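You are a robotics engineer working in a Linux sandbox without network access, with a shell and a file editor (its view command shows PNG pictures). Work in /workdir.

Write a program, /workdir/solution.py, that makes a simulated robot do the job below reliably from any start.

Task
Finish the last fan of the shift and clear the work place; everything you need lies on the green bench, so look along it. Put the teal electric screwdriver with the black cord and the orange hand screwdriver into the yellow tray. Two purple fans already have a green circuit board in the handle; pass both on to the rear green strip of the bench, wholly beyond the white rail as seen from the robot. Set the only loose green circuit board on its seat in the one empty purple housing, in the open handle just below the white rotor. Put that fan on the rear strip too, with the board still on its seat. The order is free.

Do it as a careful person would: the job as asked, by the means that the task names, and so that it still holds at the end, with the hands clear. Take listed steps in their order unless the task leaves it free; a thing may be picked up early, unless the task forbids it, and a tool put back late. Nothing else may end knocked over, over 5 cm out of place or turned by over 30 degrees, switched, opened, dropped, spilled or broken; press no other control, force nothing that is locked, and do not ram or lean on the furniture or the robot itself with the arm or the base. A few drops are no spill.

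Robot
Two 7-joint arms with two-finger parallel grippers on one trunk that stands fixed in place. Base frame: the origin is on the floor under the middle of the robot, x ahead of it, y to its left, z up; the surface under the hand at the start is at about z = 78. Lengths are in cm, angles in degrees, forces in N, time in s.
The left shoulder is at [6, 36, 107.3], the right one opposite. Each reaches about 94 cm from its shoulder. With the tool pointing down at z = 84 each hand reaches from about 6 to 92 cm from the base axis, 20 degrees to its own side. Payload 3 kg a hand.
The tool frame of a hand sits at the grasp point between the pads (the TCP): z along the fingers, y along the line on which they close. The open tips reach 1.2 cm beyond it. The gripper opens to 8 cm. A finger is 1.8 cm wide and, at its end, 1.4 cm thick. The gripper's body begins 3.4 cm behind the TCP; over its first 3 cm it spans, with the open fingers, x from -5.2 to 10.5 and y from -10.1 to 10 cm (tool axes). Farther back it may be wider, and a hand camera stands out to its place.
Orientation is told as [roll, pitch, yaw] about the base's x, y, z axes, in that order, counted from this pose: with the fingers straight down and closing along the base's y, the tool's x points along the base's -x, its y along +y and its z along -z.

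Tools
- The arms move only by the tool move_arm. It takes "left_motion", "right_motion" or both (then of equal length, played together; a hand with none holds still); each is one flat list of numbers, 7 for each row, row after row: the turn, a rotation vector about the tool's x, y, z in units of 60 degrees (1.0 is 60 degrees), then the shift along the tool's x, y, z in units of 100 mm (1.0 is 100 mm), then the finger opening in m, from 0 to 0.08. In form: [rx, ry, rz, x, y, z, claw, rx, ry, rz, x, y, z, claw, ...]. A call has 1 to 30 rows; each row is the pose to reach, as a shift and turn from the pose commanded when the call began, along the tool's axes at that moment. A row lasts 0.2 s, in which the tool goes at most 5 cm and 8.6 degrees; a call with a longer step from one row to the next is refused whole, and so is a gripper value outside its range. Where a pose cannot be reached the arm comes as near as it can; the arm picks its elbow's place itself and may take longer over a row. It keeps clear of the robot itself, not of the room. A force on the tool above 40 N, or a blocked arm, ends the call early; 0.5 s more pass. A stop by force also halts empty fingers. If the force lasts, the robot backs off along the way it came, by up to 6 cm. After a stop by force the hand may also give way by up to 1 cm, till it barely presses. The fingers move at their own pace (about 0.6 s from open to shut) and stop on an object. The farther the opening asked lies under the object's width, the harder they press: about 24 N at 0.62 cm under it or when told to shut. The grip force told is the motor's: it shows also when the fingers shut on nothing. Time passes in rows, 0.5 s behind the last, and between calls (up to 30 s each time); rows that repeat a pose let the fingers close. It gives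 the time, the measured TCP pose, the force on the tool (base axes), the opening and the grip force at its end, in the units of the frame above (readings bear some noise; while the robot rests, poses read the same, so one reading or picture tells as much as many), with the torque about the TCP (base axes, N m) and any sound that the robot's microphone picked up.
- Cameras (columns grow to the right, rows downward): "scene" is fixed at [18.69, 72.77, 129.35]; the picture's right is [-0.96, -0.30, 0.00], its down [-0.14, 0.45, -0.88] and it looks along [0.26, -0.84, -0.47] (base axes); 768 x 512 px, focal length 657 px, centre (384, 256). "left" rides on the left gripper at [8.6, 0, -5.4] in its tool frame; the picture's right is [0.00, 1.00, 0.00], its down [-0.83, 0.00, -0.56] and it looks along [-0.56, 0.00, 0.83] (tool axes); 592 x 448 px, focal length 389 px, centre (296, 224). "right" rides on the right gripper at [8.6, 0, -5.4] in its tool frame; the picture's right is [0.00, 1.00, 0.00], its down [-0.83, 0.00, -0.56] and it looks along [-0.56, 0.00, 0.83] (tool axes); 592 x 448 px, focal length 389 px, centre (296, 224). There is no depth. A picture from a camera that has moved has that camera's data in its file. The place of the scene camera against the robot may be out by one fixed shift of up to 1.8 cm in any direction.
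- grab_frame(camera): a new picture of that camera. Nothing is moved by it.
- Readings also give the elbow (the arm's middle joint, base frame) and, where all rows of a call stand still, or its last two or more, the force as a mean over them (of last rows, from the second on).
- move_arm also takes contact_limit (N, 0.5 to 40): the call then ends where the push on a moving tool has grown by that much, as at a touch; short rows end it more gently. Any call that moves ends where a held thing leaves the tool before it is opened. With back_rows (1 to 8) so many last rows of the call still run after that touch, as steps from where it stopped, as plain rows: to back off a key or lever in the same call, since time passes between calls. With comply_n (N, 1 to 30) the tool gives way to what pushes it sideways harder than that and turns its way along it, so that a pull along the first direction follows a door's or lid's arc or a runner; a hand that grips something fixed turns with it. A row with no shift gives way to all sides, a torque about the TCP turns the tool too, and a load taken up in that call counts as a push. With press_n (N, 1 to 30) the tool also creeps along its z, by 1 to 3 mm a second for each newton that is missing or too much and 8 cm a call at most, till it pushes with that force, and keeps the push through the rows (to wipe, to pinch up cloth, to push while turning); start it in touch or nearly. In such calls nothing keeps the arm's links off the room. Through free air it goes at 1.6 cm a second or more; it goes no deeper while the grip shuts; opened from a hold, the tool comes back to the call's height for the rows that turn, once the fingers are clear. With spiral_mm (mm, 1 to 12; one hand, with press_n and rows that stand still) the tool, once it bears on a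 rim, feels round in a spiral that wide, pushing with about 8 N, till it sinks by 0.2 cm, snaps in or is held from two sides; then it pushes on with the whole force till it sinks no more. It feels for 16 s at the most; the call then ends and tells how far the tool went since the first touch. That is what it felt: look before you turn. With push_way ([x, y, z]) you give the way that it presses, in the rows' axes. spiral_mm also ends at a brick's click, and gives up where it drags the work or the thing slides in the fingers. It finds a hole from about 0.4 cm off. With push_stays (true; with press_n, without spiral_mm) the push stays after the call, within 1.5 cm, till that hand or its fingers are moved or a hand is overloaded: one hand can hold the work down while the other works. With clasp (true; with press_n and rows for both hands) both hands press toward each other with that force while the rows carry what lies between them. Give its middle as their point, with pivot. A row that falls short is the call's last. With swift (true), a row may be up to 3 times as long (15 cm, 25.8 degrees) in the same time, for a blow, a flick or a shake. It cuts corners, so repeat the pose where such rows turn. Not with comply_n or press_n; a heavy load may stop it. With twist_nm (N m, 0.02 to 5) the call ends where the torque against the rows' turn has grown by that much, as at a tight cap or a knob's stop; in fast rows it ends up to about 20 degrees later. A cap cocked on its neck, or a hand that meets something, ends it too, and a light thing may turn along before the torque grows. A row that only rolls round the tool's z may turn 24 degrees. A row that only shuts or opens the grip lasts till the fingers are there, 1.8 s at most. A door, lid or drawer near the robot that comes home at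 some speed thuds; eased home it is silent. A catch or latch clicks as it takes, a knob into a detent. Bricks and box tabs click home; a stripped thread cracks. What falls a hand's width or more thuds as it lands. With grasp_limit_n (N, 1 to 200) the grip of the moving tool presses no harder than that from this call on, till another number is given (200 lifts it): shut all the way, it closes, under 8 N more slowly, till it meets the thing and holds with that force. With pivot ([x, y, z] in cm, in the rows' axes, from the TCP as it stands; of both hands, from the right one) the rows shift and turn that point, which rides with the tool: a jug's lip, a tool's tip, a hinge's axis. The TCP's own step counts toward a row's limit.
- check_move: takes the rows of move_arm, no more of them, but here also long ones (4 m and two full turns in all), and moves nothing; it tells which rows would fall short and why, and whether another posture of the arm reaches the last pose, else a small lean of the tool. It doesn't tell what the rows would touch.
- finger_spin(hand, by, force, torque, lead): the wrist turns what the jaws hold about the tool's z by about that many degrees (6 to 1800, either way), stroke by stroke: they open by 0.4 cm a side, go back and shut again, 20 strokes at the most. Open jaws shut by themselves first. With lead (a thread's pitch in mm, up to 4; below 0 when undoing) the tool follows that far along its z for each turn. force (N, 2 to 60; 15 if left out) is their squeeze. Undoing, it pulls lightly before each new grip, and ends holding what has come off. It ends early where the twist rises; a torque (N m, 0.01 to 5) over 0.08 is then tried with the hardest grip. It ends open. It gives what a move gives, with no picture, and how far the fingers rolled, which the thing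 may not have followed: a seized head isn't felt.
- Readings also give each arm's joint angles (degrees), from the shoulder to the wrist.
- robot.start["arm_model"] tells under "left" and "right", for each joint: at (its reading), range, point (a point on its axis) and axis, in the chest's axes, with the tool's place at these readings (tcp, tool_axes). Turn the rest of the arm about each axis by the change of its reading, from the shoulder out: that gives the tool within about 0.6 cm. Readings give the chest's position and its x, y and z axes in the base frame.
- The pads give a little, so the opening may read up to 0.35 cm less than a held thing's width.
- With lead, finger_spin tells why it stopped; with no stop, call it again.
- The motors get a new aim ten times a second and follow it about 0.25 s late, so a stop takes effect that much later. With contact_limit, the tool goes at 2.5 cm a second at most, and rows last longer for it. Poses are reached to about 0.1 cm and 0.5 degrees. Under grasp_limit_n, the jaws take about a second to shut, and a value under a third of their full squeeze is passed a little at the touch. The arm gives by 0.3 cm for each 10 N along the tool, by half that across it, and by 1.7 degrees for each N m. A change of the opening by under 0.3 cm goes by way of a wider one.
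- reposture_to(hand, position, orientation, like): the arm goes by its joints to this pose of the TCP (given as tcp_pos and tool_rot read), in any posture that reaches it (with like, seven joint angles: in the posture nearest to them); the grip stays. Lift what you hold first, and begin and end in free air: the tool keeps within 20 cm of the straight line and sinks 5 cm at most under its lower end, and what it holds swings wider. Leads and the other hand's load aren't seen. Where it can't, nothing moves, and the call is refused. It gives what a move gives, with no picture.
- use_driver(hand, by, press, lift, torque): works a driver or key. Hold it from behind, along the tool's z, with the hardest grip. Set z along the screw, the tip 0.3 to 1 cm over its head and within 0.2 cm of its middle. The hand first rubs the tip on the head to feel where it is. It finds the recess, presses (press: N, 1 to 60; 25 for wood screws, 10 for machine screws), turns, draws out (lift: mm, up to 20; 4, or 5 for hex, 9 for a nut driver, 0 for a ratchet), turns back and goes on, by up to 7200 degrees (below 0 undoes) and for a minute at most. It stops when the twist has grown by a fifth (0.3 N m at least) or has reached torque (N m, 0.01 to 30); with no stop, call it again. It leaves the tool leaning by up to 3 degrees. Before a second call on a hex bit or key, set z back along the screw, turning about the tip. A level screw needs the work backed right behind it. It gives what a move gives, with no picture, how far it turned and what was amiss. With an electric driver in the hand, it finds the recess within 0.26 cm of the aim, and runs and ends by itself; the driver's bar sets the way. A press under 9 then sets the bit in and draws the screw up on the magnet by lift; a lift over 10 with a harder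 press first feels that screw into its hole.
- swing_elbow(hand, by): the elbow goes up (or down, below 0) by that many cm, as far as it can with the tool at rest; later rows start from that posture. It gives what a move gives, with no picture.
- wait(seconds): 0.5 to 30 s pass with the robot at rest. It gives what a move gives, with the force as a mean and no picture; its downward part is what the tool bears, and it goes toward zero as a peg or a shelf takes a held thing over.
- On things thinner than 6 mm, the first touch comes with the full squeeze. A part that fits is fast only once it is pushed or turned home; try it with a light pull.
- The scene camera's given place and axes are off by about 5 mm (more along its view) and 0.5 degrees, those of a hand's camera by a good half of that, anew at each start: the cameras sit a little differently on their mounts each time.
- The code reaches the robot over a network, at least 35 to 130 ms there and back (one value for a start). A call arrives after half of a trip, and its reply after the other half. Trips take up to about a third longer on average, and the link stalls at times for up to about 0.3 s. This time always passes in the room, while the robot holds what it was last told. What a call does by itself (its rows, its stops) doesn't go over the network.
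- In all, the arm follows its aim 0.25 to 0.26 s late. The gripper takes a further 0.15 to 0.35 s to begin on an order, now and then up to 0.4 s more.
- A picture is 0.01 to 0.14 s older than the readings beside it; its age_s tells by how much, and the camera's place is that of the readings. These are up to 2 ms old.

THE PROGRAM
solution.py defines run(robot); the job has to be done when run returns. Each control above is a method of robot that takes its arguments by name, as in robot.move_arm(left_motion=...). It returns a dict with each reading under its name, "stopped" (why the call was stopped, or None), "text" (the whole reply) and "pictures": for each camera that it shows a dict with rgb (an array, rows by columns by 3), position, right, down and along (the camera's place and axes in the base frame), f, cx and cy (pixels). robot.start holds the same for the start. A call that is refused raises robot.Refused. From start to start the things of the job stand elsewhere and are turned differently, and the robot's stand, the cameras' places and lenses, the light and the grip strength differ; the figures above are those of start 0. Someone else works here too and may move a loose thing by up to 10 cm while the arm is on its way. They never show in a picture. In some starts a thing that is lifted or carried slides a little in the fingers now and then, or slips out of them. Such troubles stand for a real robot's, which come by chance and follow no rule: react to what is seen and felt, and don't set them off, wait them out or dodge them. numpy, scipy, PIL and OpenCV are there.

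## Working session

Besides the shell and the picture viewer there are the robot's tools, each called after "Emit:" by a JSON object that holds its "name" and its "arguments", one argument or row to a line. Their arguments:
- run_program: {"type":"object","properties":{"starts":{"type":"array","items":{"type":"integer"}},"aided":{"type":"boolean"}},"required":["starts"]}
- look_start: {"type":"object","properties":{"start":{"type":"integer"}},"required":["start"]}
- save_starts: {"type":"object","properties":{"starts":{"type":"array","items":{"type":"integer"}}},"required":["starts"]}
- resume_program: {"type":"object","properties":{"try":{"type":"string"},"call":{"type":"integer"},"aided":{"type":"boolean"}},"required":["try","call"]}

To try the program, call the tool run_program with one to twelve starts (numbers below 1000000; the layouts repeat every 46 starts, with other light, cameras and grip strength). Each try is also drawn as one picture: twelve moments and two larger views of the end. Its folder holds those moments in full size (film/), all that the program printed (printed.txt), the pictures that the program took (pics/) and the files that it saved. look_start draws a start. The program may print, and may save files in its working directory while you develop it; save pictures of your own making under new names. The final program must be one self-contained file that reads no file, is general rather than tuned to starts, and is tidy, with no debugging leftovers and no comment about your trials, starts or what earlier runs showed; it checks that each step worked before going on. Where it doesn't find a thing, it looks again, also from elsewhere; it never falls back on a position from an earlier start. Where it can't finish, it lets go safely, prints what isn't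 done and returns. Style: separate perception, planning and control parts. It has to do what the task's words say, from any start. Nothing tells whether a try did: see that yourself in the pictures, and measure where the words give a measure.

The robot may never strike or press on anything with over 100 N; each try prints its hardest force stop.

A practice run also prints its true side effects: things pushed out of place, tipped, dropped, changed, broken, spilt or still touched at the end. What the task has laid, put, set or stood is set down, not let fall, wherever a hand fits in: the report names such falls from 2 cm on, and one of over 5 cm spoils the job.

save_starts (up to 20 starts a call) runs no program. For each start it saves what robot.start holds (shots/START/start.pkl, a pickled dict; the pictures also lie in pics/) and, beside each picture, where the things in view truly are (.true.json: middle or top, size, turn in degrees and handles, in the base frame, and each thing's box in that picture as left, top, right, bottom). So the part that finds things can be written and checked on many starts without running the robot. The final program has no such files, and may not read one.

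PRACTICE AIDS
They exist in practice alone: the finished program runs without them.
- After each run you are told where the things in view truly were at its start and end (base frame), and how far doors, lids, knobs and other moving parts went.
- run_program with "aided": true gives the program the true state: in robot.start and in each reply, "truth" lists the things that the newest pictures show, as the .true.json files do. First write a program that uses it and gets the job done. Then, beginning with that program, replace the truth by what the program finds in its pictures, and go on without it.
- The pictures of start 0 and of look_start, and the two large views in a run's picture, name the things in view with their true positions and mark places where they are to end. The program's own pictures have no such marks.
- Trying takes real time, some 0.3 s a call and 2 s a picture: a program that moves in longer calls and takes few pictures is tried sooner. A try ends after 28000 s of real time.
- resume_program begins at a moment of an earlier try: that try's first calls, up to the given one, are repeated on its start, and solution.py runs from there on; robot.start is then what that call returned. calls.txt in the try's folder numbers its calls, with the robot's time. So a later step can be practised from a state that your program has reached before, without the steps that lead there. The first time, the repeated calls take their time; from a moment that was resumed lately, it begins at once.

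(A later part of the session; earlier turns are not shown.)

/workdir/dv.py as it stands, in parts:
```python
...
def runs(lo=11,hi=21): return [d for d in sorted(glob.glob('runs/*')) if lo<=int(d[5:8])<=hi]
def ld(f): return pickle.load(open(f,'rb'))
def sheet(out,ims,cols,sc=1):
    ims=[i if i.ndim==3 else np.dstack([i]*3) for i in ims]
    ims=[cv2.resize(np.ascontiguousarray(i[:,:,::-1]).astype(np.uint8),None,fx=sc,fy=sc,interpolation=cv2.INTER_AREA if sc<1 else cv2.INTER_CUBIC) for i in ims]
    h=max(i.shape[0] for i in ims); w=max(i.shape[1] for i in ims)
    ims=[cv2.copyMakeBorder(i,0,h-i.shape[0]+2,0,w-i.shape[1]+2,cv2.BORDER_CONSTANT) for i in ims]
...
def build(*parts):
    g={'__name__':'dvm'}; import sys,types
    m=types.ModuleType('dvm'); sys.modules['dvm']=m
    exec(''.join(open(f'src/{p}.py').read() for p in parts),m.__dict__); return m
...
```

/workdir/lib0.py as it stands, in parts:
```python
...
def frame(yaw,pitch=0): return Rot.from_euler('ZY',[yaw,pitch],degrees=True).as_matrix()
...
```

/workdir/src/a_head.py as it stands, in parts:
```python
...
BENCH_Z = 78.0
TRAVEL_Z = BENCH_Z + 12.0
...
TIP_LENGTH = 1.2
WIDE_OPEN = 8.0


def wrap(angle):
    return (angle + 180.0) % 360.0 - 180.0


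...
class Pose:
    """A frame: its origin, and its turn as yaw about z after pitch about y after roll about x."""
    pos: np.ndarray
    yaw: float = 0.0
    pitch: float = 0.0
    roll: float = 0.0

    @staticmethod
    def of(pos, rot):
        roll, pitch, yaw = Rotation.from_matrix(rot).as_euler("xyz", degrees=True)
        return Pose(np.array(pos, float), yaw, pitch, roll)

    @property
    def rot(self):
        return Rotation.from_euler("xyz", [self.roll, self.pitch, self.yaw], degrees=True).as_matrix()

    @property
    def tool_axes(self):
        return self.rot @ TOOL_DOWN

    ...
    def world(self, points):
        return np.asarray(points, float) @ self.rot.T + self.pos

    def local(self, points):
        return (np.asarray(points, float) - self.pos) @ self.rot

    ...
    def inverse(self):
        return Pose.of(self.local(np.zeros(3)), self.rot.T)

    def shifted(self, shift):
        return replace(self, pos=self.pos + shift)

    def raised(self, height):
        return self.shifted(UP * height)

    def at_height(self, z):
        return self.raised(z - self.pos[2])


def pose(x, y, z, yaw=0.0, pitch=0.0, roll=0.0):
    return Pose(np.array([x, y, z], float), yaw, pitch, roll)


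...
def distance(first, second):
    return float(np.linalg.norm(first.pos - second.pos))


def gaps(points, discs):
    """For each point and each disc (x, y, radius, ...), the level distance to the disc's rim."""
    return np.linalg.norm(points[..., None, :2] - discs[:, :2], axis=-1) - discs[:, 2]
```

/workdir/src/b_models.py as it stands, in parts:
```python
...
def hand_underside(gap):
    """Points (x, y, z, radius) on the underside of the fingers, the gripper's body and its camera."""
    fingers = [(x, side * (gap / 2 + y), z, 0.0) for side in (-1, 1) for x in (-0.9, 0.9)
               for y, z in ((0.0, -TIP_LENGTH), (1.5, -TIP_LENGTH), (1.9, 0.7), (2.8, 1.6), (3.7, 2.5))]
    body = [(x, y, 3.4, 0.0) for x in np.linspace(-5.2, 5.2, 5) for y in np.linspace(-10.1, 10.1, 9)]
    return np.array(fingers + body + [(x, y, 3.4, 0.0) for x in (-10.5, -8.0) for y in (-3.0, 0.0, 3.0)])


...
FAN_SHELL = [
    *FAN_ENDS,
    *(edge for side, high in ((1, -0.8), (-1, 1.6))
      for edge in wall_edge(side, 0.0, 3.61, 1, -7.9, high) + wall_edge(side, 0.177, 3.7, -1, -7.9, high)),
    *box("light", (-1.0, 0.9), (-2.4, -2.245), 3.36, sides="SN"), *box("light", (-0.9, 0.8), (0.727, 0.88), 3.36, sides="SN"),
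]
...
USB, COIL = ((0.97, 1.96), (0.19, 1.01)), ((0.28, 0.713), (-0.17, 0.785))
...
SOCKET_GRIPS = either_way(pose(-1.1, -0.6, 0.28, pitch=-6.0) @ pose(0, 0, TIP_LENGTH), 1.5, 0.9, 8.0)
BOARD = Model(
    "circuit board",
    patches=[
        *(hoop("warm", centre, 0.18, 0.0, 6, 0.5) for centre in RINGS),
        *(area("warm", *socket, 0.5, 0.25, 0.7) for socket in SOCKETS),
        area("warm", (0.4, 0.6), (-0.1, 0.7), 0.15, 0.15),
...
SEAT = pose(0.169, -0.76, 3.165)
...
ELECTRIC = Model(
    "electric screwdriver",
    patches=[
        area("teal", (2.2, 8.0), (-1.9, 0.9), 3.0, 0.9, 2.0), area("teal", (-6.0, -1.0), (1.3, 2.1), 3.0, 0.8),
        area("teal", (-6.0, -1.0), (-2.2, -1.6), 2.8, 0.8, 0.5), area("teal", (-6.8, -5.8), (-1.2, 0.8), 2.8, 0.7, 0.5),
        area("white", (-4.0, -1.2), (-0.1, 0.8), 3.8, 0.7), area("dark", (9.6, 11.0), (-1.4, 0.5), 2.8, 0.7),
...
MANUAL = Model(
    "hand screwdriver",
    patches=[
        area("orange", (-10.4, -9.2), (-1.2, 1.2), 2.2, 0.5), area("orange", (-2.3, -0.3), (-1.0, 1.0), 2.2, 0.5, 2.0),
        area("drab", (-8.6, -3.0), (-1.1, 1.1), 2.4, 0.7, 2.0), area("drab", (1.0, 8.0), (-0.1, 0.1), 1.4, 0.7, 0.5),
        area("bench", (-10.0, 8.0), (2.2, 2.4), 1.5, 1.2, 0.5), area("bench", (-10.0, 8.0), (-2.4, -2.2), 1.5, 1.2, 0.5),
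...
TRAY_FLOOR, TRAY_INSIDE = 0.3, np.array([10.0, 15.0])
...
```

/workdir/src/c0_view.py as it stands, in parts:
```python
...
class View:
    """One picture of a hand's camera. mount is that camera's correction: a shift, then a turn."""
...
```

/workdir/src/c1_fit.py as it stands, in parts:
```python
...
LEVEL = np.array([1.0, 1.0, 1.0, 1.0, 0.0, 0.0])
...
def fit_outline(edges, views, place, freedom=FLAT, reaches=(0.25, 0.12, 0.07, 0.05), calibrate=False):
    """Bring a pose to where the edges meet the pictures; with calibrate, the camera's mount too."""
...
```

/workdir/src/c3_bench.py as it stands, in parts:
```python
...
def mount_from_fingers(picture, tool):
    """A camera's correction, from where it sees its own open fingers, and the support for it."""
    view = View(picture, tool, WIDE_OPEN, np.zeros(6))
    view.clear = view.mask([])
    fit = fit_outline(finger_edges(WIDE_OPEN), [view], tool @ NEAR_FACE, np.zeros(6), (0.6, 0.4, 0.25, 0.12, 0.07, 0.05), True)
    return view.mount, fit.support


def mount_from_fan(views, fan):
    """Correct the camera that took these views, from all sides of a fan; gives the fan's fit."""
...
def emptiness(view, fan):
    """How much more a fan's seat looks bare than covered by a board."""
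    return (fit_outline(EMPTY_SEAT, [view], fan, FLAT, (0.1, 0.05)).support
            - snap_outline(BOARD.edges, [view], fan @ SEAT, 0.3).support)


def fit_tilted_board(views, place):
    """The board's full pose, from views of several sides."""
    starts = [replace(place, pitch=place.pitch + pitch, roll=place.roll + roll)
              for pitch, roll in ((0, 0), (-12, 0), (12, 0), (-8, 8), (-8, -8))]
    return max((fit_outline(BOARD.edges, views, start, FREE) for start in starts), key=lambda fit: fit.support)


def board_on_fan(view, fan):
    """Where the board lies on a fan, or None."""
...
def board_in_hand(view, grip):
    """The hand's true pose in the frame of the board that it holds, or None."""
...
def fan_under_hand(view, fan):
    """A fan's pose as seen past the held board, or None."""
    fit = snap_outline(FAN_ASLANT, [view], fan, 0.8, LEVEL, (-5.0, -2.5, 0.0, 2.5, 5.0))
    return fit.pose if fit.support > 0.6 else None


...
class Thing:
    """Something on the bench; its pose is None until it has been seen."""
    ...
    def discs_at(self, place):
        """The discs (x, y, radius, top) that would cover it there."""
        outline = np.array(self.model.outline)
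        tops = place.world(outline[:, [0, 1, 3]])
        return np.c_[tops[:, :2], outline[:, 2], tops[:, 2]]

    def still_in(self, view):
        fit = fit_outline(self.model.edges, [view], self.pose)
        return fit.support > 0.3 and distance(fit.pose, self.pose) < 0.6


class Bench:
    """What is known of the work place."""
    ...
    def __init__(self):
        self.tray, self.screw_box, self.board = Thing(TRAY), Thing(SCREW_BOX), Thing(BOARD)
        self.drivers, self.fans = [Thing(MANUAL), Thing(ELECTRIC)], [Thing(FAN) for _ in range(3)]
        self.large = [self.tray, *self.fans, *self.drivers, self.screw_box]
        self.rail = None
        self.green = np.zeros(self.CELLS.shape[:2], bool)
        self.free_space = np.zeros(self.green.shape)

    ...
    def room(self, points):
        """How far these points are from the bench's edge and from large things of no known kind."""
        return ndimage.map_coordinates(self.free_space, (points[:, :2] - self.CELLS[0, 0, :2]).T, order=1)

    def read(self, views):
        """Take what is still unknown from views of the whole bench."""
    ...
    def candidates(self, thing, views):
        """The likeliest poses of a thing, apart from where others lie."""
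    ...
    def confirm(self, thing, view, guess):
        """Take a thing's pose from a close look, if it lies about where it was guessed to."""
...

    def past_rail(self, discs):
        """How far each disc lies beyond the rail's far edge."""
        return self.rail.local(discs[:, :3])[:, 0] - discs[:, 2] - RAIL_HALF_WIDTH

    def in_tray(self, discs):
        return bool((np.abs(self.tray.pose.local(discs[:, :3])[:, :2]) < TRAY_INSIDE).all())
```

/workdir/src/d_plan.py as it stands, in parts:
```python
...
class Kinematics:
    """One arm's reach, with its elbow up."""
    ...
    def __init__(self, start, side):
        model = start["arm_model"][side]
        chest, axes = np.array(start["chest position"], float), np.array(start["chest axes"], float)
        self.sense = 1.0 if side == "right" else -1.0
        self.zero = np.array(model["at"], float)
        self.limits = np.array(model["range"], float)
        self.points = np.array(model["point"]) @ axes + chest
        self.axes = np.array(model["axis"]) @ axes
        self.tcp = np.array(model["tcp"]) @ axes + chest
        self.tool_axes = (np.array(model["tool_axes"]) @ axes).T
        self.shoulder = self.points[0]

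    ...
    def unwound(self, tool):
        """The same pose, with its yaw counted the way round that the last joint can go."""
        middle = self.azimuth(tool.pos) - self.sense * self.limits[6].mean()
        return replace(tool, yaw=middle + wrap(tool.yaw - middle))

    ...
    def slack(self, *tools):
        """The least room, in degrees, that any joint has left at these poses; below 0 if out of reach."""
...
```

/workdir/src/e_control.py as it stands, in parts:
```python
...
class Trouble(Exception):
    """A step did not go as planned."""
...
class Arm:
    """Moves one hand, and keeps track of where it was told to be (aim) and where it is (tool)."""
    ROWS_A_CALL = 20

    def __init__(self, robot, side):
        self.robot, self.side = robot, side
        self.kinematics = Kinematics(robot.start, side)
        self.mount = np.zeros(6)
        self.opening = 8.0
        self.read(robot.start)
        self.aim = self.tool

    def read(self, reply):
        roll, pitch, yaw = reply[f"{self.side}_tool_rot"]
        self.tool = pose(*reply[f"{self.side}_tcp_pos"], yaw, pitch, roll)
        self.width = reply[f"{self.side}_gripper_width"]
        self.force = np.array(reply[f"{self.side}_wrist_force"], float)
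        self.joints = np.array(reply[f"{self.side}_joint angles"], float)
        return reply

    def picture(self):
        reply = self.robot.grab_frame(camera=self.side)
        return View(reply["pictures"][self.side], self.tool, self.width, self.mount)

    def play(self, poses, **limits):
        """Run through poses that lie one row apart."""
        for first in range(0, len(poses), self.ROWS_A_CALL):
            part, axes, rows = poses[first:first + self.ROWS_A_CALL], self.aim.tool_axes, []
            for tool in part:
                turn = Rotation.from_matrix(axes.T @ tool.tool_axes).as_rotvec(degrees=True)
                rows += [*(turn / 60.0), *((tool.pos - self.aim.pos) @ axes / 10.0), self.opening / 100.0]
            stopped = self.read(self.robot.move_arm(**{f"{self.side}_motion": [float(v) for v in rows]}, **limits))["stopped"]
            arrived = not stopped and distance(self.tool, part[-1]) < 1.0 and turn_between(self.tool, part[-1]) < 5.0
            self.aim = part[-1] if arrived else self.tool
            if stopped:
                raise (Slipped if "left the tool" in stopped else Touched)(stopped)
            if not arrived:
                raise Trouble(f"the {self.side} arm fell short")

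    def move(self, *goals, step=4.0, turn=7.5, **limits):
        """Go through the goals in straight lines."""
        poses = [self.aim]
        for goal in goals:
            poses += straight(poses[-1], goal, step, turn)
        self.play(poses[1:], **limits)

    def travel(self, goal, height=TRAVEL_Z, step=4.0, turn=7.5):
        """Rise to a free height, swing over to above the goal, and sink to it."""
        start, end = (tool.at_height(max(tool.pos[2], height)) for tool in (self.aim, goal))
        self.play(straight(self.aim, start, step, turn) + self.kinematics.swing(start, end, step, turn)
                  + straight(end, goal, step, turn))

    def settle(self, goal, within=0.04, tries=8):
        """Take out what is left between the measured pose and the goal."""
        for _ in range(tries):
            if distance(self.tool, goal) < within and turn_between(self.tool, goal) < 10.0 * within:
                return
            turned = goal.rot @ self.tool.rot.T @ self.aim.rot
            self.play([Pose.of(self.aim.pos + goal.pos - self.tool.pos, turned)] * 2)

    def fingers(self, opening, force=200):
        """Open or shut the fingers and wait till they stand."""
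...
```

View /workdir/v/a.png

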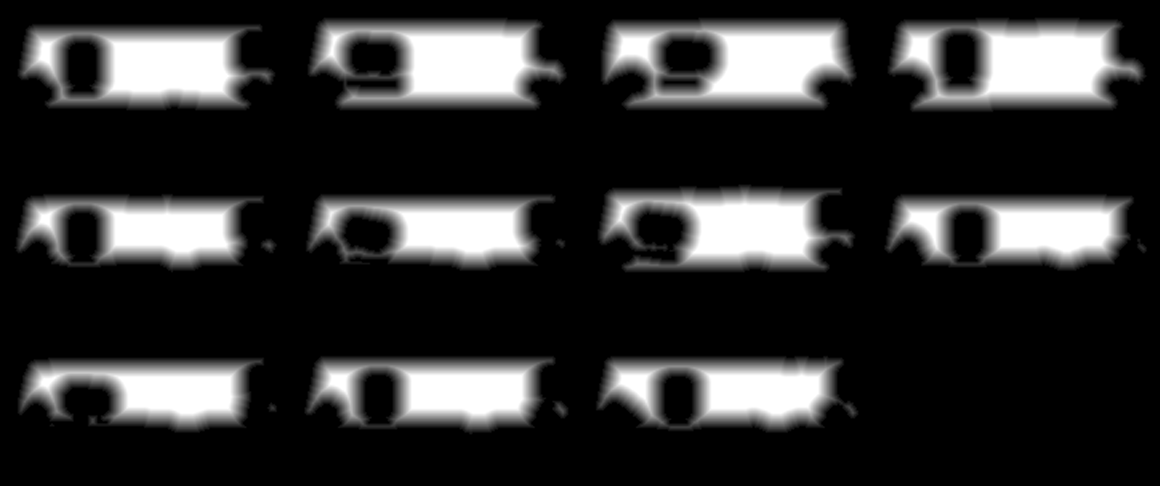

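```bash
cd /workdir; python - <<'E'
s=open('src/d_plan.py').read()
s=s.rstrip()+'\n'
s=s.replace('''        self.sense = 1.0''','''        self.side, self.sense = side, 1.0''')
open('src/d_plan.py','w').write(s)
E
cat > src/d2_plan.py <<'E'


def lift_needed(underside, tool, obstacles, beside, above):
    """How far the tool must rise till each point is that far beside or above every obstacle."""
    points = tool.world(underside[:, :3])
    over = gaps(points, obstacles) - underside[:, 3:] < beside
    return float(np.max((obstacles[:, 3] + above - points[:, 2:])[over], initial=0.0))


def board_by_corner(x, y, z, pitch, roll):
    """The board's pose in the fan's frame, told by its lower corner beside the USB socket."""
    return pose(x, y, z, 0.0, pitch, roll) @ pose(-1.61, 1.42, 0.1)


# Two leads arch over the seat. The board dives between them, slides under one, backs under the other, and sinks.
WAY_IN = [board_by_corner(*step) for step in (
    (0.2, -2.0, 5.5, 30, 8), (0.2, -2.0, 3.35, 30, 8), (0.7, -2.0, 3.2, 25, 8), (1.45, -2.0, 3.2, 20, 8),
    (1.5, -2.05, 3.65, 15, 0), (2.15, -2.6, 3.74, 12, 0), (2.15, -2.6, 3.74, -3, 0), (1.88, -2.0, 3.7, -3, 0))]
WAY_DOWN = [board_by_corner(*step) for step in ((1.9, -1.95, 3.48, -5, 5), (1.85, -2.3, 3.45, -5, 5), (1.8, -2.5, 3.17, 0, 0))]


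@dataclass(frozen=True)
class Transfer:
    side: str
    grip: Grip
    goal: Pose


class Planner:
    """Chooses hands, grips, places and paths."""
    CARRY_HEIGHT = 2.2
    RAIL_MARGIN = 3.0

    def __init__(self, reaches, bench):
        self.reaches, self.bench = reaches, bench
        self.failures = {}

    def note_failure(self, thing, side, grip):
        self.failures[thing, side, grip] = self.failures.get((thing, side, grip), 0) + 1

    def can_stand(self, side, tool, gap, obstacles, slack=0.0):
        return (lift_needed(hand_underside(gap), tool, obstacles, 0.3, 0.3) == 0.0
                and self.reaches[side].slack(tool, tool.at_height(max(tool.pos[2], TRAVEL_Z))) > slack)

    def viewpoint(self, sides, target, span, yaw, slant):
        """The hand and pose that come nearest to the view asked for."""
        obstacles = self.bench.obstacles()
        for more_slant in (0.0, 15.0, 30.0):
            for side in sides:
                for turn in (0, 20, -20, 40, -40, 60, -60, 90, -90, 120, -120, 150, -150, 180):
                    tool = viewpoint(target, span, yaw + turn, slant + more_slant)
                    if self.can_stand(side, tool.raised(-1.0), WIDE_OPEN, obstacles):
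                        return side, tool
        return None

    def holds(self, thing, place, grips, slack=0.0):
        """The hands and grips that can take a thing from a place."""
        obstacles = self.bench.obstacles(thing, *(fan for fan in self.bench.fans if self.bench.lies_on(place, fan)))
        return [(side, grip) for side in self.reaches for grip in grips
                if self.can_stand(side, place @ grip.pose, grip.opening, obstacles, slack)]

    def carry_path(self, side, thing, grip, start, end):
        """Tool poses from above start to above end, each no higher than it has to be; None if out of reach."""
        reach = self.reaches[side]
        start, end = reach.unwound(start), reach.unwound(end)
        count = int(max(distance(start, end) / 1.9, abs(end.yaw - start.yaw) / 4.0)) + 2
        low = min(start.pos[2], end.pos[2])
        ends = [[*tool.pos[:2], low, tool.yaw, tool.pitch, tool.roll] for tool in (start, end)]
        path = [pose(*state) for state in np.linspace(*ends, count)]
        outline = np.array(thing.model.outline)
        load = np.c_[grip.pose.local(outline[:, :3] * [1.0, 1.0, 0.0]), outline[:, 2]]
        underside = np.vstack([hand_underside(grip.width), load])
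        whole_bench = [0.0, 0.0, np.inf, BENCH_Z + self.CARRY_HEIGHT - 0.6]
        obstacles = np.vstack([self.bench.obstacles(thing), whole_bench])
        lifts = ndimage.maximum_filter1d([lift_needed(underside, tool, obstacles, 0.8, 0.6) for tool in path], 5)
        path = [tool.raised(lift) for tool, lift in zip(path, lifts)]
        return path if reach.slack(*path[::4]) > -3.0 else None

    def transfer(self, thing, start, goals, serves=lambda goal: True, slack=0.0):
        """The shortest, lowest way to bring a thing to one of the goals that serves; None if there is none."""
        def effort(goal):
            return 0.1 * distance(start, goal) + 0.02 * abs(wrap(goal.yaw - start.yaw))

        holds, obstacles = self.holds(thing, start, thing.model.grips, slack), self.bench.obstacles(thing)
        best, least = None, np.inf
        for goal in sorted(goals, key=effort) if holds else ():
            if effort(goal) > least:
                break
            fitting = [(side, grip) for side, grip in holds
                       if self.can_stand(side, goal @ grip.pose, grip.width + RELEASE, obstacles, slack)]
            for side, grip in fitting if fitting and serves(goal) else ():
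                path = self.carry_path(side, thing, grip, start @ grip.pose, goal @ grip.pose)
                if path:
                    lift = np.array([tool.pos[2] for tool in path]) - (goal @ grip.pose).pos[2]
                    cost = (effort(goal) + lift.max() + lift.mean() + 0.02 * abs(path[-1].yaw - path[0].yaw)
                            + 5.0 * self.failures.get((thing, side, grip), 0))
                    if cost < least:
                        best, least = Transfer(side, grip, goal), cost
        return best

    def is_vacant(self, thing, place, margin):
        discs = thing.discs_at(place)
        return (gaps(discs, self.bench.obstacles(thing)) - discs[:, 2:3]).min(initial=np.inf) > margin

    def is_bare(self, thing, place):
        discs = thing.discs_at(place)
        return (self.bench.room(discs) - discs[:, 2]).min() > 1.0 and self.is_vacant(thing, place, 2.5)

    def tray_spots(self, driver):
        """Places along the tray's long sides, so that both screwdrivers fit in."""
        outline = np.array(driver.model.outline)
        middle = ((outline[:, 0] - outline[:, 2]).min() + (outline[:, 0] + outline[:, 2]).max()) / 2
        aside = TRAY_INSIDE[0] - 4.1 - driver.model.grips[0].width / 2
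        spots = [self.bench.tray.pose @ pose(x, 0.0, TRAY_FLOOR, yaw) @ pose(-middle, 0.0, 0.0)
                 for x in (-aside, aside) for yaw in (90.0, -90.0)]
        return [spot for spot in spots if self.is_vacant(driver, spot, 0.0)]

    def rear_spots(self, fan):
        spots = [self.bench.rail @ pose(0.0, y, 0.0, yaw) for y in np.arange(-50.0, 50.0, 2.0) for yaw in np.arange(0.0, 360.0, 30.0)]
        spots = [spot.shifted(self.bench.rail.rot[:, 0] * (self.RAIL_MARGIN - self.bench.past_rail(fan.discs_at(spot)).min()))
                 for spot in spots]
        return [spot for spot in spots if self.is_bare(fan, spot)]

    def work_spots(self, thing):
        """Bare places on the robot's side of the rail."""
        spots = [pose(x, y, BENCH_Z, thing.pose.yaw + turn) @ thing.model.rest
                 for x in np.arange(26.0, 66.0, 4.0) for y in np.arange(-24.0, 40.0, 4.0) for turn in (0, 30, -30, 75, -75, 180)]
        return [spot for spot in spots
                if self.bench.past_rail(thing.discs_at(spot)).max() < -10.0 and self.is_bare(thing, spot)]

    def delivery(self, thing, goals):
        """A transfer to one of the goals or, if no hand can make one, to a place from which one can."""
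        return (self.transfer(thing, thing.pose, goals)
                or self.transfer(thing, thing.pose, self.work_spots(thing) if goals else (),
                                 lambda spot: self.transfer(thing, spot, goals, slack=3.0)))

    def seating_sides(self, board, fan, slack=0.0):
        """The hands that can take the board from this pose and seat it in the open fan at that one."""
        grip, obstacles = SOCKET_GRIPS[0], self.bench.obstacles(self.bench.board, self.bench.open_fan)
        return [side for side, _ in self.holds(self.bench.board, board, [grip], slack)
                if all(self.can_stand(side, fan @ step @ grip.pose, grip.opening, obstacles, slack) for step in WAY_IN[1::2] + WAY_DOWN)
                and self.carry_path(side, self.bench.board, grip, board @ grip.pose, fan @ WAY_IN[0] @ grip.pose)]

    def seating_aid(self):
        """The thing to move, and its transfer, after which one hand can seat the board."""
        board, fan = self.bench.board, self.bench.open_fan
        if self.holds(board, board.pose, SOCKET_GRIPS[:1], 3.0):
            return fan, self.transfer(fan, fan.pose, self.work_spots(fan), lambda spot: self.seating_sides(board.pose, spot, 3.0))
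        return board, self.transfer(board, board.pose, self.work_spots(board), lambda spot: self.holds(board, spot, SOCKET_GRIPS[:1], 10.0))

E
python - <<'E'
s=open('/workdir/src/a_head.py').read()
s=s.replace("WIDE_OPEN = 8.0\n","WIDE_OPEN = 8.0\nRELEASE = 0.9\n")
open('/workdir/src/a_head.py','w').write(s)
s=open('/workdir/src/c3_bench.py').read()
s=s.replace("        self.rail = None\n","        self.rail = self.open_fan = None\n")
s=s.replace('''    def past_rail(''','''    @staticmethod
    def lies_on(place, fan):
        return fan.pose is not None and place.pos[2] > fan.pose.pos[2] + 2.0 and gaps(place.pos, fan.discs).min() < 0.5

    def past_rail(''')
open('/workdir/src/c3_bench.py','w').write(s)
s=open('/workdir/src/e_control.py').read()
s=s.replace('''    ROWS_A_CALL = 20
''','''    ROWS_A_CALL = 20
    TOUCH = 5.0
''')
s=s.replace('''        self.mount = np.zeros(6)
        self.opening = 8.0
''','''        self.mount, self.mount_support = np.zeros(6), 0.0
        self.opening = WIDE_OPEN
''')
s=s.replace('''        self.joints = np.array(reply[f"{self.side}_joint angles"], float)
''','')
s=s.replace('''        reply = self.robot.grab_frame(camera=self.side)
        return View(reply["pictures"][self.side], self.tool, self.width, self.mount)
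''','''        """A new view; until the camera is well calibrated, its sight of the open fingers serves for that too."""
        picture = self.robot.grab_frame(camera=self.side)["pictures"][self.side]
        if self.mount_support < 0.92 and self.width > WIDE_OPEN - 0.05:
            mount, support = mount_from_fingers(picture, self.tool)
            if support > self.mount_support:
                self.mount[:], self.mount_support = mount, support
        return View(picture, self.tool, self.width, self.mount)
''')
s=s.replace('''            stopped = self.read(self.robot.move_arm(**{f"{self.side}_motion": [float(v) for v in rows]}, **limits))["stopped"]
''','''            try:
                stopped = self.read(self.robot.move_arm(**{f"{self.side}_motion": [float(v) for v in rows]}, **limits))["stopped"]
            except self.robot.Refused as refusal:
                raise Trouble(f"a move was refused: {refusal}") from refusal
''')
s=s.replace("def settle(self, goal, within=0.04, tries=8):","def settle(self, goal, within=0.06, tries=3):")
s=s.rstrip()+'''

    def take(self, tool, grip):
        """Sink from above onto a grip and shut the fingers."""
        self.move(tool.raised(0.45), contact_limit=self.TOUCH)
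        self.settle(tool.raised(0.45))
        self.move(tool, step=0.15)
        self.settle(tool)
        self.fingers(0.0, grip.force)
        if abs(self.width - grip.width) > 0.2 * grip.width:
            raise Trouble(f"the fingers met {self.width:.1f} cm instead of {grip.width:.1f} cm")

    def carry(self, path):
        self.move(path[0], step=1.0)
        self.move(*path[1:], step=2.0, turn=4.5)

    def set_down(self, tool):
        """Sink till the held thing rests, let go and rise clear of it."""
        try:
            self.move(tool, contact_limit=self.TOUCH)
        except Touched:
            pass
        self.release()

    def release(self, by=RELEASE):
        self.fingers(min(WIDE_OPEN, self.width + by))
        self.move(self.aim.raised(3.0), step=0.5)
'''
open('/workdir/src/e_control.py','w').write(s)
E
cat > src/f_job.py <<'E'


# ----------------------------------------------------------------------------------------------
# The job
# ----------------------------------------------------------------------------------------------

class Impasse(Trouble):
    """A chore cannot go on as things lie."""


class Job:
    """Each chore looks first, does the next thing that is missing, and is done only when a look shows it."""
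    ROUNDS, TRIES = 4, 7
    HOVER = 5.0
    # Tool poses of the left hand from which the bench is surveyed; the right hand mirrors them.
    TOURS = (((40, 44, 116, 0, 20), (40, 13, 116, 0, 20), (62, 25, 112, 0, 0)),
             ((50, 52, 112, 15, 30), (34, 28, 110, 0, 25), (50, 4, 110, -15, 30), (70, 12, 110, -15, 10)))
    PARKED = (42, 58, 112, 0, 0)

    def __init__(self, robot):
        self.arms = {side: Arm(robot, side) for side in ("right", "left")}
        self.bench = Bench()
        self.planner = Planner({side: arm.kinematics for side, arm in self.arms.items()}, self.bench)
        self.busy = self.arms["left"]
        self.load = None
        self.finely_calibrated = set()
        self.seatings = 0
        self.done = {}

    @staticmethod
    def mirrored(side, station):
        sense = 1 if side == "left" else -1
        return pose(*np.multiply(station, (1, sense, 1, sense, 1)))

    def park(self):
        self.busy.opening = WIDE_OPEN
        self.busy.travel(self.mirrored(self.busy.side, self.PARKED))

    def use(self, side):
        """One hand works at a time, with the other out of its way."""
        if side != self.busy.side:
            self.park()
            self.busy = self.arms[side]
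        return self.busy

    def tour(self, stations):
        views = []
        for side in sorted(self.arms, key=lambda side: side != self.busy.side):
            arm = self.use(side)
            arm.opening = WIDE_OPEN
            for station in stations:
                arm.travel(self.mirrored(side, station))
                views.append(arm.picture())
        return views

    def look(self, target, span, yaw, slant=0.0, side=None):
        sides = [side] if side else sorted(self.arms, key=lambda side: side != self.busy.side)
        choice = self.planner.viewpoint(sides, target, span, yaw, slant)
        if choice is None:
            raise Impasse("no camera gets a view of it")
        arm = self.use(choice[0])
        arm.opening = WIDE_OPEN
        arm.travel(choice[1])
        return arm.picture()

    def guesses(self, thing):
        """Where a thing may lie: where it last was, then what a wider look shows, then what whole tours show."""
        if thing.pose is not None:
            last = thing.pose
            yield last
            yield from self.bench.candidates(thing, [self.look(last.pos, 36.0, self.busy.aim.yaw)])
        for stations in self.TOURS:
            yield from self.bench.candidates(thing, self.tour(stations))

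    def find(self, thing, side=None):
        """Look closely at a thing, to know its pose; gives that view."""
        for guess in self.guesses(thing):
            discs = thing.discs_at(guess)
            middle = np.r_[(discs[:, :2].min(axis=0) + discs[:, :2].max(axis=0)) / 2, guess.pos[2] + 0.6 * np.ptp([*discs[:, 3], guess.pos[2]])]
            yaw = guess.yaw + (90.0 if thing.model in (MANUAL, ELECTRIC) else 0.0)
            yaw += 180.0 * (thing.model is BOARD or abs(wrap(yaw - self.busy.aim.yaw)) > 90.0)
            view = self.look(middle, thing.model.span, yaw, side=side)
            if self.bench.confirm(thing, view, guess):
                return view
        thing.pose = None
        raise Impasse(f"the {thing.model.name} is nowhere to be seen")

    def survey(self):
        bench, views = self.bench, []
        for stations in self.TOURS:
            views += self.tour(stations)
            bench.read(views)
            if bench.rail and all(thing.pose for thing in (*bench.large, bench.board)):
                break
        if bench.rail is None:
            raise Impasse("the white rail is nowhere to be seen")
        scores = [emptiness(self.find(fan), fan.pose) for fan in bench.fans]
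        bench.open_fan = bench.fans[int(np.argmax(scores))]
        self.find(bench.board)
        return True

    def pick(self, thing, side, grip):
        arm, tool = self.use(side), thing.pose @ grip.pose
        arm.opening = grip.opening
        try:
            arm.travel(tool.raised(self.HOVER))
            if not thing.still_in(arm.picture()):
                raise Trouble(f"the {thing.model.name} is no longer where it was")
            arm.take(tool, grip)
        except Trouble:
            self.planner.note_failure(thing, side, grip)
            raise
        self.load = (thing, grip, tool)
        return arm

    def carry(self, end):
        thing, grip, _ = self.load
        path = self.planner.carry_path(self.busy.side, thing, grip, self.busy.aim, end)
        if path is None:
            raise Trouble(f"the {thing.model.name} cannot be carried there")
        self.busy.carry([self.busy.aim.at_height(max(path[0].pos[2], self.busy.aim.pos[2])), *path[1:]])

    def put_down(self, tool):
        thing, grip, _ = self.load
        self.busy.set_down(tool)
        thing.pose, self.load = tool @ grip.pose.inverse(), None

    def bring(self, thing, transfer):
        if transfer is None:
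            raise Impasse(f"no hand has a way to move the {thing.model.name}")
        self.pick(thing, transfer.side, transfer.grip)
        self.carry(transfer.goal @ transfer.grip.pose)
        self.put_down(transfer.goal @ transfer.grip.pose)

    def recover(self, trouble):
        """Leave the hand empty and clear: what it still holds goes back to where it came from."""
        arm = self.busy
        if self.load:
            thing, grip, origin = self.load
            try:
                if isinstance(trouble, Slipped):
                    raise trouble
                self.carry(origin)
                self.put_down(origin)
                return
            except Slipped:
                place = arm.tool @ grip.pose.inverse()
                thing.pose = pose(*place.pos[:2], BENCH_Z, place.yaw) @ thing.model.rest
            except Trouble:
                self.put_down(arm.aim.at_height(origin.pos[2]))
                return
            finally:
                self.load = None
        arm.release()

    def stow(self, driver):
        self.find(self.bench.tray)
        self.find(driver)
        if self.bench.in_tray(driver.discs):
            return True
        self.bring(driver, self.planner.delivery(driver, self.planner.tray_spots(driver)))
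        return False

    def pass_on(self, fan):
        self.find(fan)
        if self.bench.past_rail(fan.discs).min() > 1.3:
            return True
        self.bring(fan, self.planner.delivery(fan, self.planner.rear_spots(fan)))
        return False

    def calibrate_finely(self, side):
        """Views of the open fan from all sides correct a camera well enough for seating the board."""
        fan, arm = self.bench.open_fan, self.arms[side]
        if side in self.finely_calibrated:
            return
        views = [self.look(fan.pose.world([0.0, -0.5, 3.0]), 16.0, fan.pose.yaw + turn, slant, side)
                 for turn, slant in ((180, 0), (90, 25), (0, 0), (-90, 25))]
        before = arm.mount.copy()
        fit = mount_from_fan(views, fan.pose)
        if fit.support < 0.7:
            arm.mount[:] = before
            raise Trouble("the views of the fan do not agree")
        fan.pose, arm.mount_support = fit.pose, 1.0
        self.finely_calibrated.add(side)

    def board_views(self, side):
        board = self.bench.board.pose
        return [self.look(board.pos, 14.0, board.yaw + turn, 35.0, side) for turn in (130.0, 230.0)]

    def measure_loose_board(self, side):
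        board = self.bench.board
        fit = fit_tilted_board([self.find(board, side), *self.board_views(side)], board.pose)
        if fit.support < 0.6:
            raise Trouble("the views of the board do not agree")
        board.pose = fit.pose

    def measure_board_on_fan(self, top_view):
        """The poses of the open fan and of the board on it, from the same views."""
        board, fan = self.bench.board, self.bench.open_fan
        views = [top_view, *(self.look(board.pose.pos, 15.0, fan.pose.yaw + turn, 25.0, self.busy.side) for turn in (90.0, 180.0))]
        fan.pose = fit_outline(FAN_SHELL, views, fan.pose, LEVEL).pose
        board.pose = fit_tilted_board(views, board.pose).pose

    def sight(self, hold):
        """With the board held over the fan: measure both anew; gives the hand's pose in the board's frame."""
        view = self.busy.picture()
        hold, place = board_in_hand(view, hold), fan_under_hand(view, self.bench.open_fan.pose)
        if hold is None or place is None:
            raise Trouble("the held board or the fan under it is not where it should be")
        self.bench.open_fan.pose = place
        return hold

    def seat_board(self, side, regrip):
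        board, fan, grip = self.bench.board, self.bench.open_fan, SOCKET_GRIPS[0]
        arm = self.pick(board, side, grip)
        arm.move(arm.aim.raised(0.3 if regrip else 2.0), step=0.3)
        arm.fingers(0.0, 2.0 * grip.force)
        hold = grip.pose
        if not regrip:
            self.carry(fan.pose @ WAY_IN[0] @ hold)
            arm.move(fan.pose @ WAY_IN[0] @ hold, step=1.0)
            hold = self.sight(hold)
            self.load = None
            for step in WAY_IN:
                arm.move(fan.pose @ step @ hold, step=0.25, turn=2.0)
                arm.settle(fan.pose @ step @ hold, 0.08, 2)
        self.load = None
        hold = self.sight(hold)
        for step in WAY_DOWN:
            arm.move(fan.pose @ step @ hold, step=0.1, turn=1.5)
        arm.release(0.4)
        self.seatings += 1

    def fit_board(self):
        board, fan = self.bench.board, self.bench.open_fan
        view = self.find(fan)
        on_fan = board_on_fan(view, fan)
        if on_fan:
            board.pose = on_fan
            self.measure_board_on_fan(view)
            if is_seated(board.pose, fan.pose):
                return True
        else:
            self.find(board)
        sides = self.planner.seating_sides(board.pose, fan.pose)
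        if not sides:
            self.bring(*self.planner.seating_aid())
            return False
        side = min(sides, key=lambda side: (self.planner.failures.get((board, side, SOCKET_GRIPS[0]), 0) // 2,
                                            side not in self.finely_calibrated, side != self.busy.side))
        if on_fan and (side != self.busy.side or side not in self.finely_calibrated):
            self.calibrate_finely(side)
            self.use(side)
            return False
        self.calibrate_finely(side)
        if not on_fan:
            self.measure_loose_board(side)
        self.seat_board(side, on_fan and distance(board.pose, fan.pose @ SEAT) < 0.8 and self.seatings % 3 != 2)
        return False

    def pursue(self, name, chore):
        """Repeat a chore till a look shows it done; tells whether it was done already."""
        self.done[name] = False
        for attempt in range(self.TRIES):
            try:
                if chore():
                    self.done[name] = True
                    return attempt == 0
            except Impasse as impasse:
                print(f"{name}: {impasse}")
                break
            except Trouble as trouble:
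                print(f"{name}: {trouble}")
                self.recover(trouble)
        return False

    def work(self):
        bench = self.bench
        self.pursue("survey", self.survey)
        if bench.open_fan is None:
            return
        finished = sorted((fan for fan in bench.fans if fan is not bench.open_fan), key=lambda fan: -fan.pose.pos[1])
        chores = {
            "hand screwdriver into the tray": lambda: self.stow(bench.drivers[0]),
            "electric screwdriver into the tray": lambda: self.stow(bench.drivers[1]),
            "first finished fan onto the rear strip": lambda: self.pass_on(finished[0]),
            "second finished fan onto the rear strip": lambda: self.pass_on(finished[1]),
            "board onto its seat": self.fit_board,
            "last fan onto the rear strip": lambda: not self.done["board onto its seat"] or self.pass_on(bench.open_fan),
        }
        for _ in range(self.ROUNDS):
            if all([self.pursue(name, chore) for name, chore in chores.items()]):
                break


def run(robot):
    job = Job(robot)
    job.work()
    job.park()
    left_over = [name for name, done in job.done.items() if not done]
    print("Not done: " + "; ".join(left_over) if left_over else "All done.")
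E
cat > dev_log.py <<'E'


import pickle as _pk, time as _time, traceback as _tb
_LOG=open('log.txt','w'); _T0=_time.time(); _N=[0]; _TR={}
def log(*a): print('%4.0f'%(_time.time()-_T0),*a,file=_LOG,flush=True)
def fmt(p):
    if isinstance(p,Pose): return '(%.2f %.2f %.2f|%.1f %.1f %.1f)'%(*p.pos,p.yaw,p.pitch,p.roll)
    if isinstance(p,Fit): return 'fit%.2f'%p.support+fmt(p.pose)
    if isinstance(p,Thing): return p.model.name+(fmt(p.pose) if p.pose else '?')
    if isinstance(p,Grip): return 'g'+fmt(p.pose)
    if isinstance(p,Transfer): return f'{p.side} {fmt(p.grip)} -> {fmt(p.goal)}'
    if isinstance(p,View): return 'v%s'%getattr(p,'n','')
    if isinstance(p,(list,tuple)): return '['+' '.join(fmt(q) for q in p[:3])+(f' ..{len(p)}]' if len(p)>3 else ']')
    if isinstance(p,float): return '%.2f'%p
    if isinstance(p,(Arm,Job,Bench,Planner)): return getattr(p,'side','')
    if callable(p): return ''
    return str(p)
def _trace(owner,name,before=False):
    f=getattr(owner,name) if owner else globals()[name]
    def g(*a,**k):
        t=' '.join(fmt(x) for x in a)
        if before: log('>',name,t)
        try: r=f(*a,**k)
        except Exception as e:
            log(' !',name,type(e).__name__,str(e)[:150]); raise
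        if not before: log('  ',name,t,'=>',fmt(r))
        return r
    setattr(owner,name,g) if owner else globals().__setitem__(name,g)
_pic=Arm.picture
def _picture(arm):
    grab=arm.robot.grab_frame; got=[]
    class R:
        def grab_frame(s,**k): got.append(grab(**k)); return got[0]
    rob=arm.robot; arm.robot=R()
    try: v=_pic(arm)
    finally: arm.robot=rob
    p=got[0]['pictures'][arm.side]; _N[0]+=1; v.n=_N[0]
    d={k:np.array(p[k]) for k in ['position','right','down','along','f','cx','cy']}
    d.update(jpg=cv2.imencode('.png',np.asarray(p['rgb']))[1],truth=got[0].get('truth'),side=arm.side,width=arm.width,tool=[*arm.tool.pos,arm.tool.yaw,arm.tool.pitch,arm.tool.roll],mount=arm.mount.copy())
    _pk.dump(d,open('v%d.pkl'%_N[0],'wb'))
    return v
Arm.picture=_picture
_rel=Arm.release
def _release(arm,*a):
    log('   release at',fmt(arm.tool),'w',arm.width,'F',arm.force); _rel(arm,*a)
Arm.release=_release
_car=Arm.carry
def _carry(arm,path):
    log('   carry n',len(path),'z %.1f..%.1f'%(min(p.pos[2] for p in path),max(p.pos[2] for p in path)),'w',arm.width); _car(arm,path)
Arm.carry=_carry
_si=Thing.still_in
def _still(th,v):
    f=fit_outline(th.model.edges,[v],th.pose); log('   still',fmt(v),'%.2f'%f.support,fmt(th.pose.inverse()@f.pose)); return _si(th,v)
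Thing.still_in=_still
_cf=Bench.confirm
def _confirm(b,th,v,g):
    r=_cf(b,th,v,g); log('   confirm',fmt(v),r,fmt(th),'moved %.1f'%distance(g,th.pose or g),'%.2f'%fit_outline(th.model.edges,[v],th.pose or g).support); return r
Bench.confirm=_confirm
_seated=is_seated
def is_seated(b,f):
    r=_seated(b,f); log('   seated',r,fmt((f@SEAT).inverse()@b)); return r
for _n in ('pursue','bring','recover','seat_board'): _trace(Job,_n,True)
for _n in ('emptiness','board_on_fan','board_in_hand','fan_under_hand','fit_tilted_board','mount_from_fan'): _trace(None,_n)
_run=run
def run(robot):
    try: _run(robot)
    except Exception: log(_tb.format_exc()); raise
    log('end')
E
cat > mk.sh <<'E'
#!/bin/bash
cat src/a_head.py src/b_models.py src/c0_view.py src/c1_fit.py src/c2_search.py src/c3_bench.py src/d_plan.py src/d2_plan.py src/e_control.py src/f_job.py "$@" > solution.py
python -c "import ast;ast.parse(open('solution.py').read())"
E
python - <<'E'
s=open('/workdir/dv.py').read()
s=s.replace("def ld(f): return pickle.load(open(f,'rb'))","""def ld(f):
    d=pickle.load(open(f,'rb'))
    if isinstance(d,dict) and 'jpg' in d: d['rgb']=cv2.imdecode(d['jpg'],1)
    return d
ALL=('a_head','b_models','c0_view','c1_fit','c2_search','c3_bench','d_plan','d2_plan','e_control','f_job')""")
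open('/workdir/dv.py','w').write(s)
E
./mk.sh dev_log.py
cat > t35.py <<'E'
# planner on true layouts
from dv import *
import json,time,sys
S=build(*ALL); pose=S.pose
def layout(s):
    T={}
    for f in glob.glob(f'shots/{s}/**/*.true.json',recursive=True):
        j=json.load(open(f)); L=j if isinstance(j,list) else j.get('things') or j.get('truth') or list(j.values())[0]
        for o in L: T[o['name']]=o
    P=lambda n,z=78,t=0: pose(*T[n]['centre'][:2],z,T[n]['yaw']+t)
    B=S.Bench(); dx,dy=np.array(T['right finished fan housing']['centre'][:2])-[63,18.7]
    B.rail=pose(67.8+dx,0,78); B.tray.pose=P('yellow tray'); B.screw_box.pose=pose(43.2+dx,-14.9+dy,78,82)
    B.board.pose=P('circuit board')@S.BOARD.rest; B.drivers[0].pose=P('hand screwdriver'); B.drivers[1].pose=P('electric screwdriver',78,90)
    for f,n,z in zip(B.fans,('left finished','right finished','current'),(78.8,78.8,78)): f.pose=P(n+' fan housing',z)
    B.open_fan=B.fans[2]
    C=B.CELLS; g=(C[...,0]>25.5+dx)&(C[...,0]<97+dx)&(C[...,1]<58+dy)&(C[...,1]>-58+dy)&(np.abs(B.tray.pose.local(C)[...,:2])>[9,14]).any(-1)
    B.free_space=S.ndimage.distance_transform_edt(g)
    st=ld(f'shots/{s}/start.pkl')
    return B,S.Planner({k:S.Kinematics(st,k) for k in ('right','left')},B)
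def show(P,th,t):
    if t is None: return ' NONE'
    path=P.carry_path(t.side,th,t.grip,th.pose@t.grip.pose,t.goal@t.grip.pose); h=max(p.pos[2] for p in path)-78-t.grip.pose.pos[2]
    th.pose=t.goal; return f" {t.side[0]}({t.goal.pos[0]:.0f},{t.goal.pos[1]:.0f},{t.goal.yaw:.0f})h{h:.1f}t{abs(path[-1].yaw-path[0].yaw):.0f}"
if __name__=='__main__':
  for s in map(int,sys.argv[1:] or range(20)):
    B,P=layout(s); out=f'{s:2d}'; t0=time.time()
    for d in B.drivers:
        out+=' | '+d.model.name[0]
        for k in range(3):
            if B.in_tray(d.discs): break
            t=P.delivery(d,P.tray_spots(d)); out+=show(P,d,t)
            if t is None: break
    def fan(f):
        o=' | f'
        for k in range(3):
            if B.past_rail(f.discs).min()>1.3: break
            t=P.delivery(f,P.rear_spots(f)); o+=show(P,f,t)
            if t is None: break
        return o
    out+=fan(B.fans[0])+fan(B.fans[1])+' | b'
    for k in range(3):
        sides=P.seating_sides(B.board.pose,B.open_fan.pose)
        if sides: out+=' '+''.join(x[0] for x in sides); break
        th,t=P.seating_aid(); out+=' '+th.model.name[0]+':'+show(P,th,t)
    B.board.pose=None
    print(out+fan(B.fans[2]),f'{time.time()-t0:.0f}s',flush=True)
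E
time python t35.py
```

```text
 0 | h NONE | e l(54,-4,127)h5.6t30 r(54,-36,179)h4.8t52 | f l(82,28,-90)h2.2t6 | f l(82,16,-90)h2.2t3 | b l | f r(79,-8,30)h2.2t26 49s
 1 | h r(50,-35,179)h5.6t90 | e l(58,-12,97)h5.6t0 r(53,-43,179)h4.8t82 | f l(82,28,-90)h2.2t6 | f l(82,16,-90)h2.2t3 | b c: NONE c: NONE c: NONE | f r(79,-8,30)h2.2t53 53s
 2 | h NONE | e l(38,16,97)h5.6t0 r(51,-44,80)h5.6t17 | f l(87,28,-90)h2.2t6 | f l(87,16,-90)h2.2t3 | b l | f r(82,-18,180)h3.6t48 47s
 3 | h r(56,-41,-99)h5.6t15 | e l(46,16,97)h5.6t0 r(48,-42,81)h5.6t16 | f l(82,28,-90)h2.2t6 | f l(82,16,-90)h2.2t3 | b c: l(54,0,171)h2.5t0 f: r(38,0,-91)h2.2t0 c: l(58,0,171)h2.5t0 | f r(82,0,-90)h2.2t1 97s
 4 | h l(56,-25,-1)h5.6t174 | e r(58,-33,179)h4.6t82 | f l(87,38,-90)h2.2t6 | f l(87,26,-90)h2.2t3 | b c: r(62,4,147)h2.5t0 r | f l(87,14,-90)h2.2t22 27s
 5 | h r(54,-37,-94)h5.6t86 | e l(38,28,97)h2.9t0 r(62,-40,86)h5.6t11 | f l(87,32,-90)h2.2t6 | f l(87,20,-90)h2.2t3 | b c: NONE c: NONE c: NONE | f r(84,-16,-150)h2.2t15 32s
 6 | h l(46,28,-58)h2.2t30 r(51,-35,-1)h5.6t57 | e l(30,-4,97)h2.2t0 r(53,-43,179)h4.6t82 | f l(82,28,-90)h2.2t6 | f l(82,16,-90)h2.2t3 | b c: NONE c: NONE c: NONE | f l(77,2,180)h2.2t10 39s
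 7 | h NONE | e l(42,32,97)h4.8t0 r(59,-31,179)h5.6t82 | f l(87,32,-90)h2.2t6 | f l(87,20,-90)h2.2t3 | b f: r(58,12,-154)h2.2t30 l | f r(84,-16,-150)h2.2t4 30s
 8 | h r(56,-25,-1)h5.6t4 | e r(58,-33,179)h4.6t82 | f l(87,38,-90)h2.2t6 | f l(87,26,-90)h2.2t3 | b l | f l(87,14,-90)h2.2t55 22s
 9 | h r(50,-33,83)h5.6t83 | e r(58,-37,83)h4.6t14 | f l(87,38,-90)h2.2t6 | f l(87,26,-90)h2.2t3 | b r | f l(86,12,-120)h2.2t10 19s
10 | h r(42,-38,-92)h4.6t18 | e l(50,0,127)h4.8t30 r(49,-41,88)h4.6t39 | f l(77,32,-90)h2.2t6 | f l(77,20,-90)h2.2t3 | b rl | f r(72,6,0)h2.2t1 39s
11 | h r(40,-22,89)h5.6t61 | e l(48,-26,89)h4.6t8 | f l(77,42,-90)h2.2t6 | f l(77,30,-90)h2.2t3 | b c: NONE c: NONE c: NONE | f r(77,8,-90)h2.2t1 33s
12 | h NONE | e l(43,-34,-3)h4.6t100 | f l(77,32,-90)h2.2t6 | f l(77,20,-90)h2.2t3 | b f: r(30,4,-88)h2.2t0 r | f r(77,4,-90)h2.2t2 60s
Still running in the background as job /tmp/bash_jobs.1000/f789e4751c8e (pid 4725).
```

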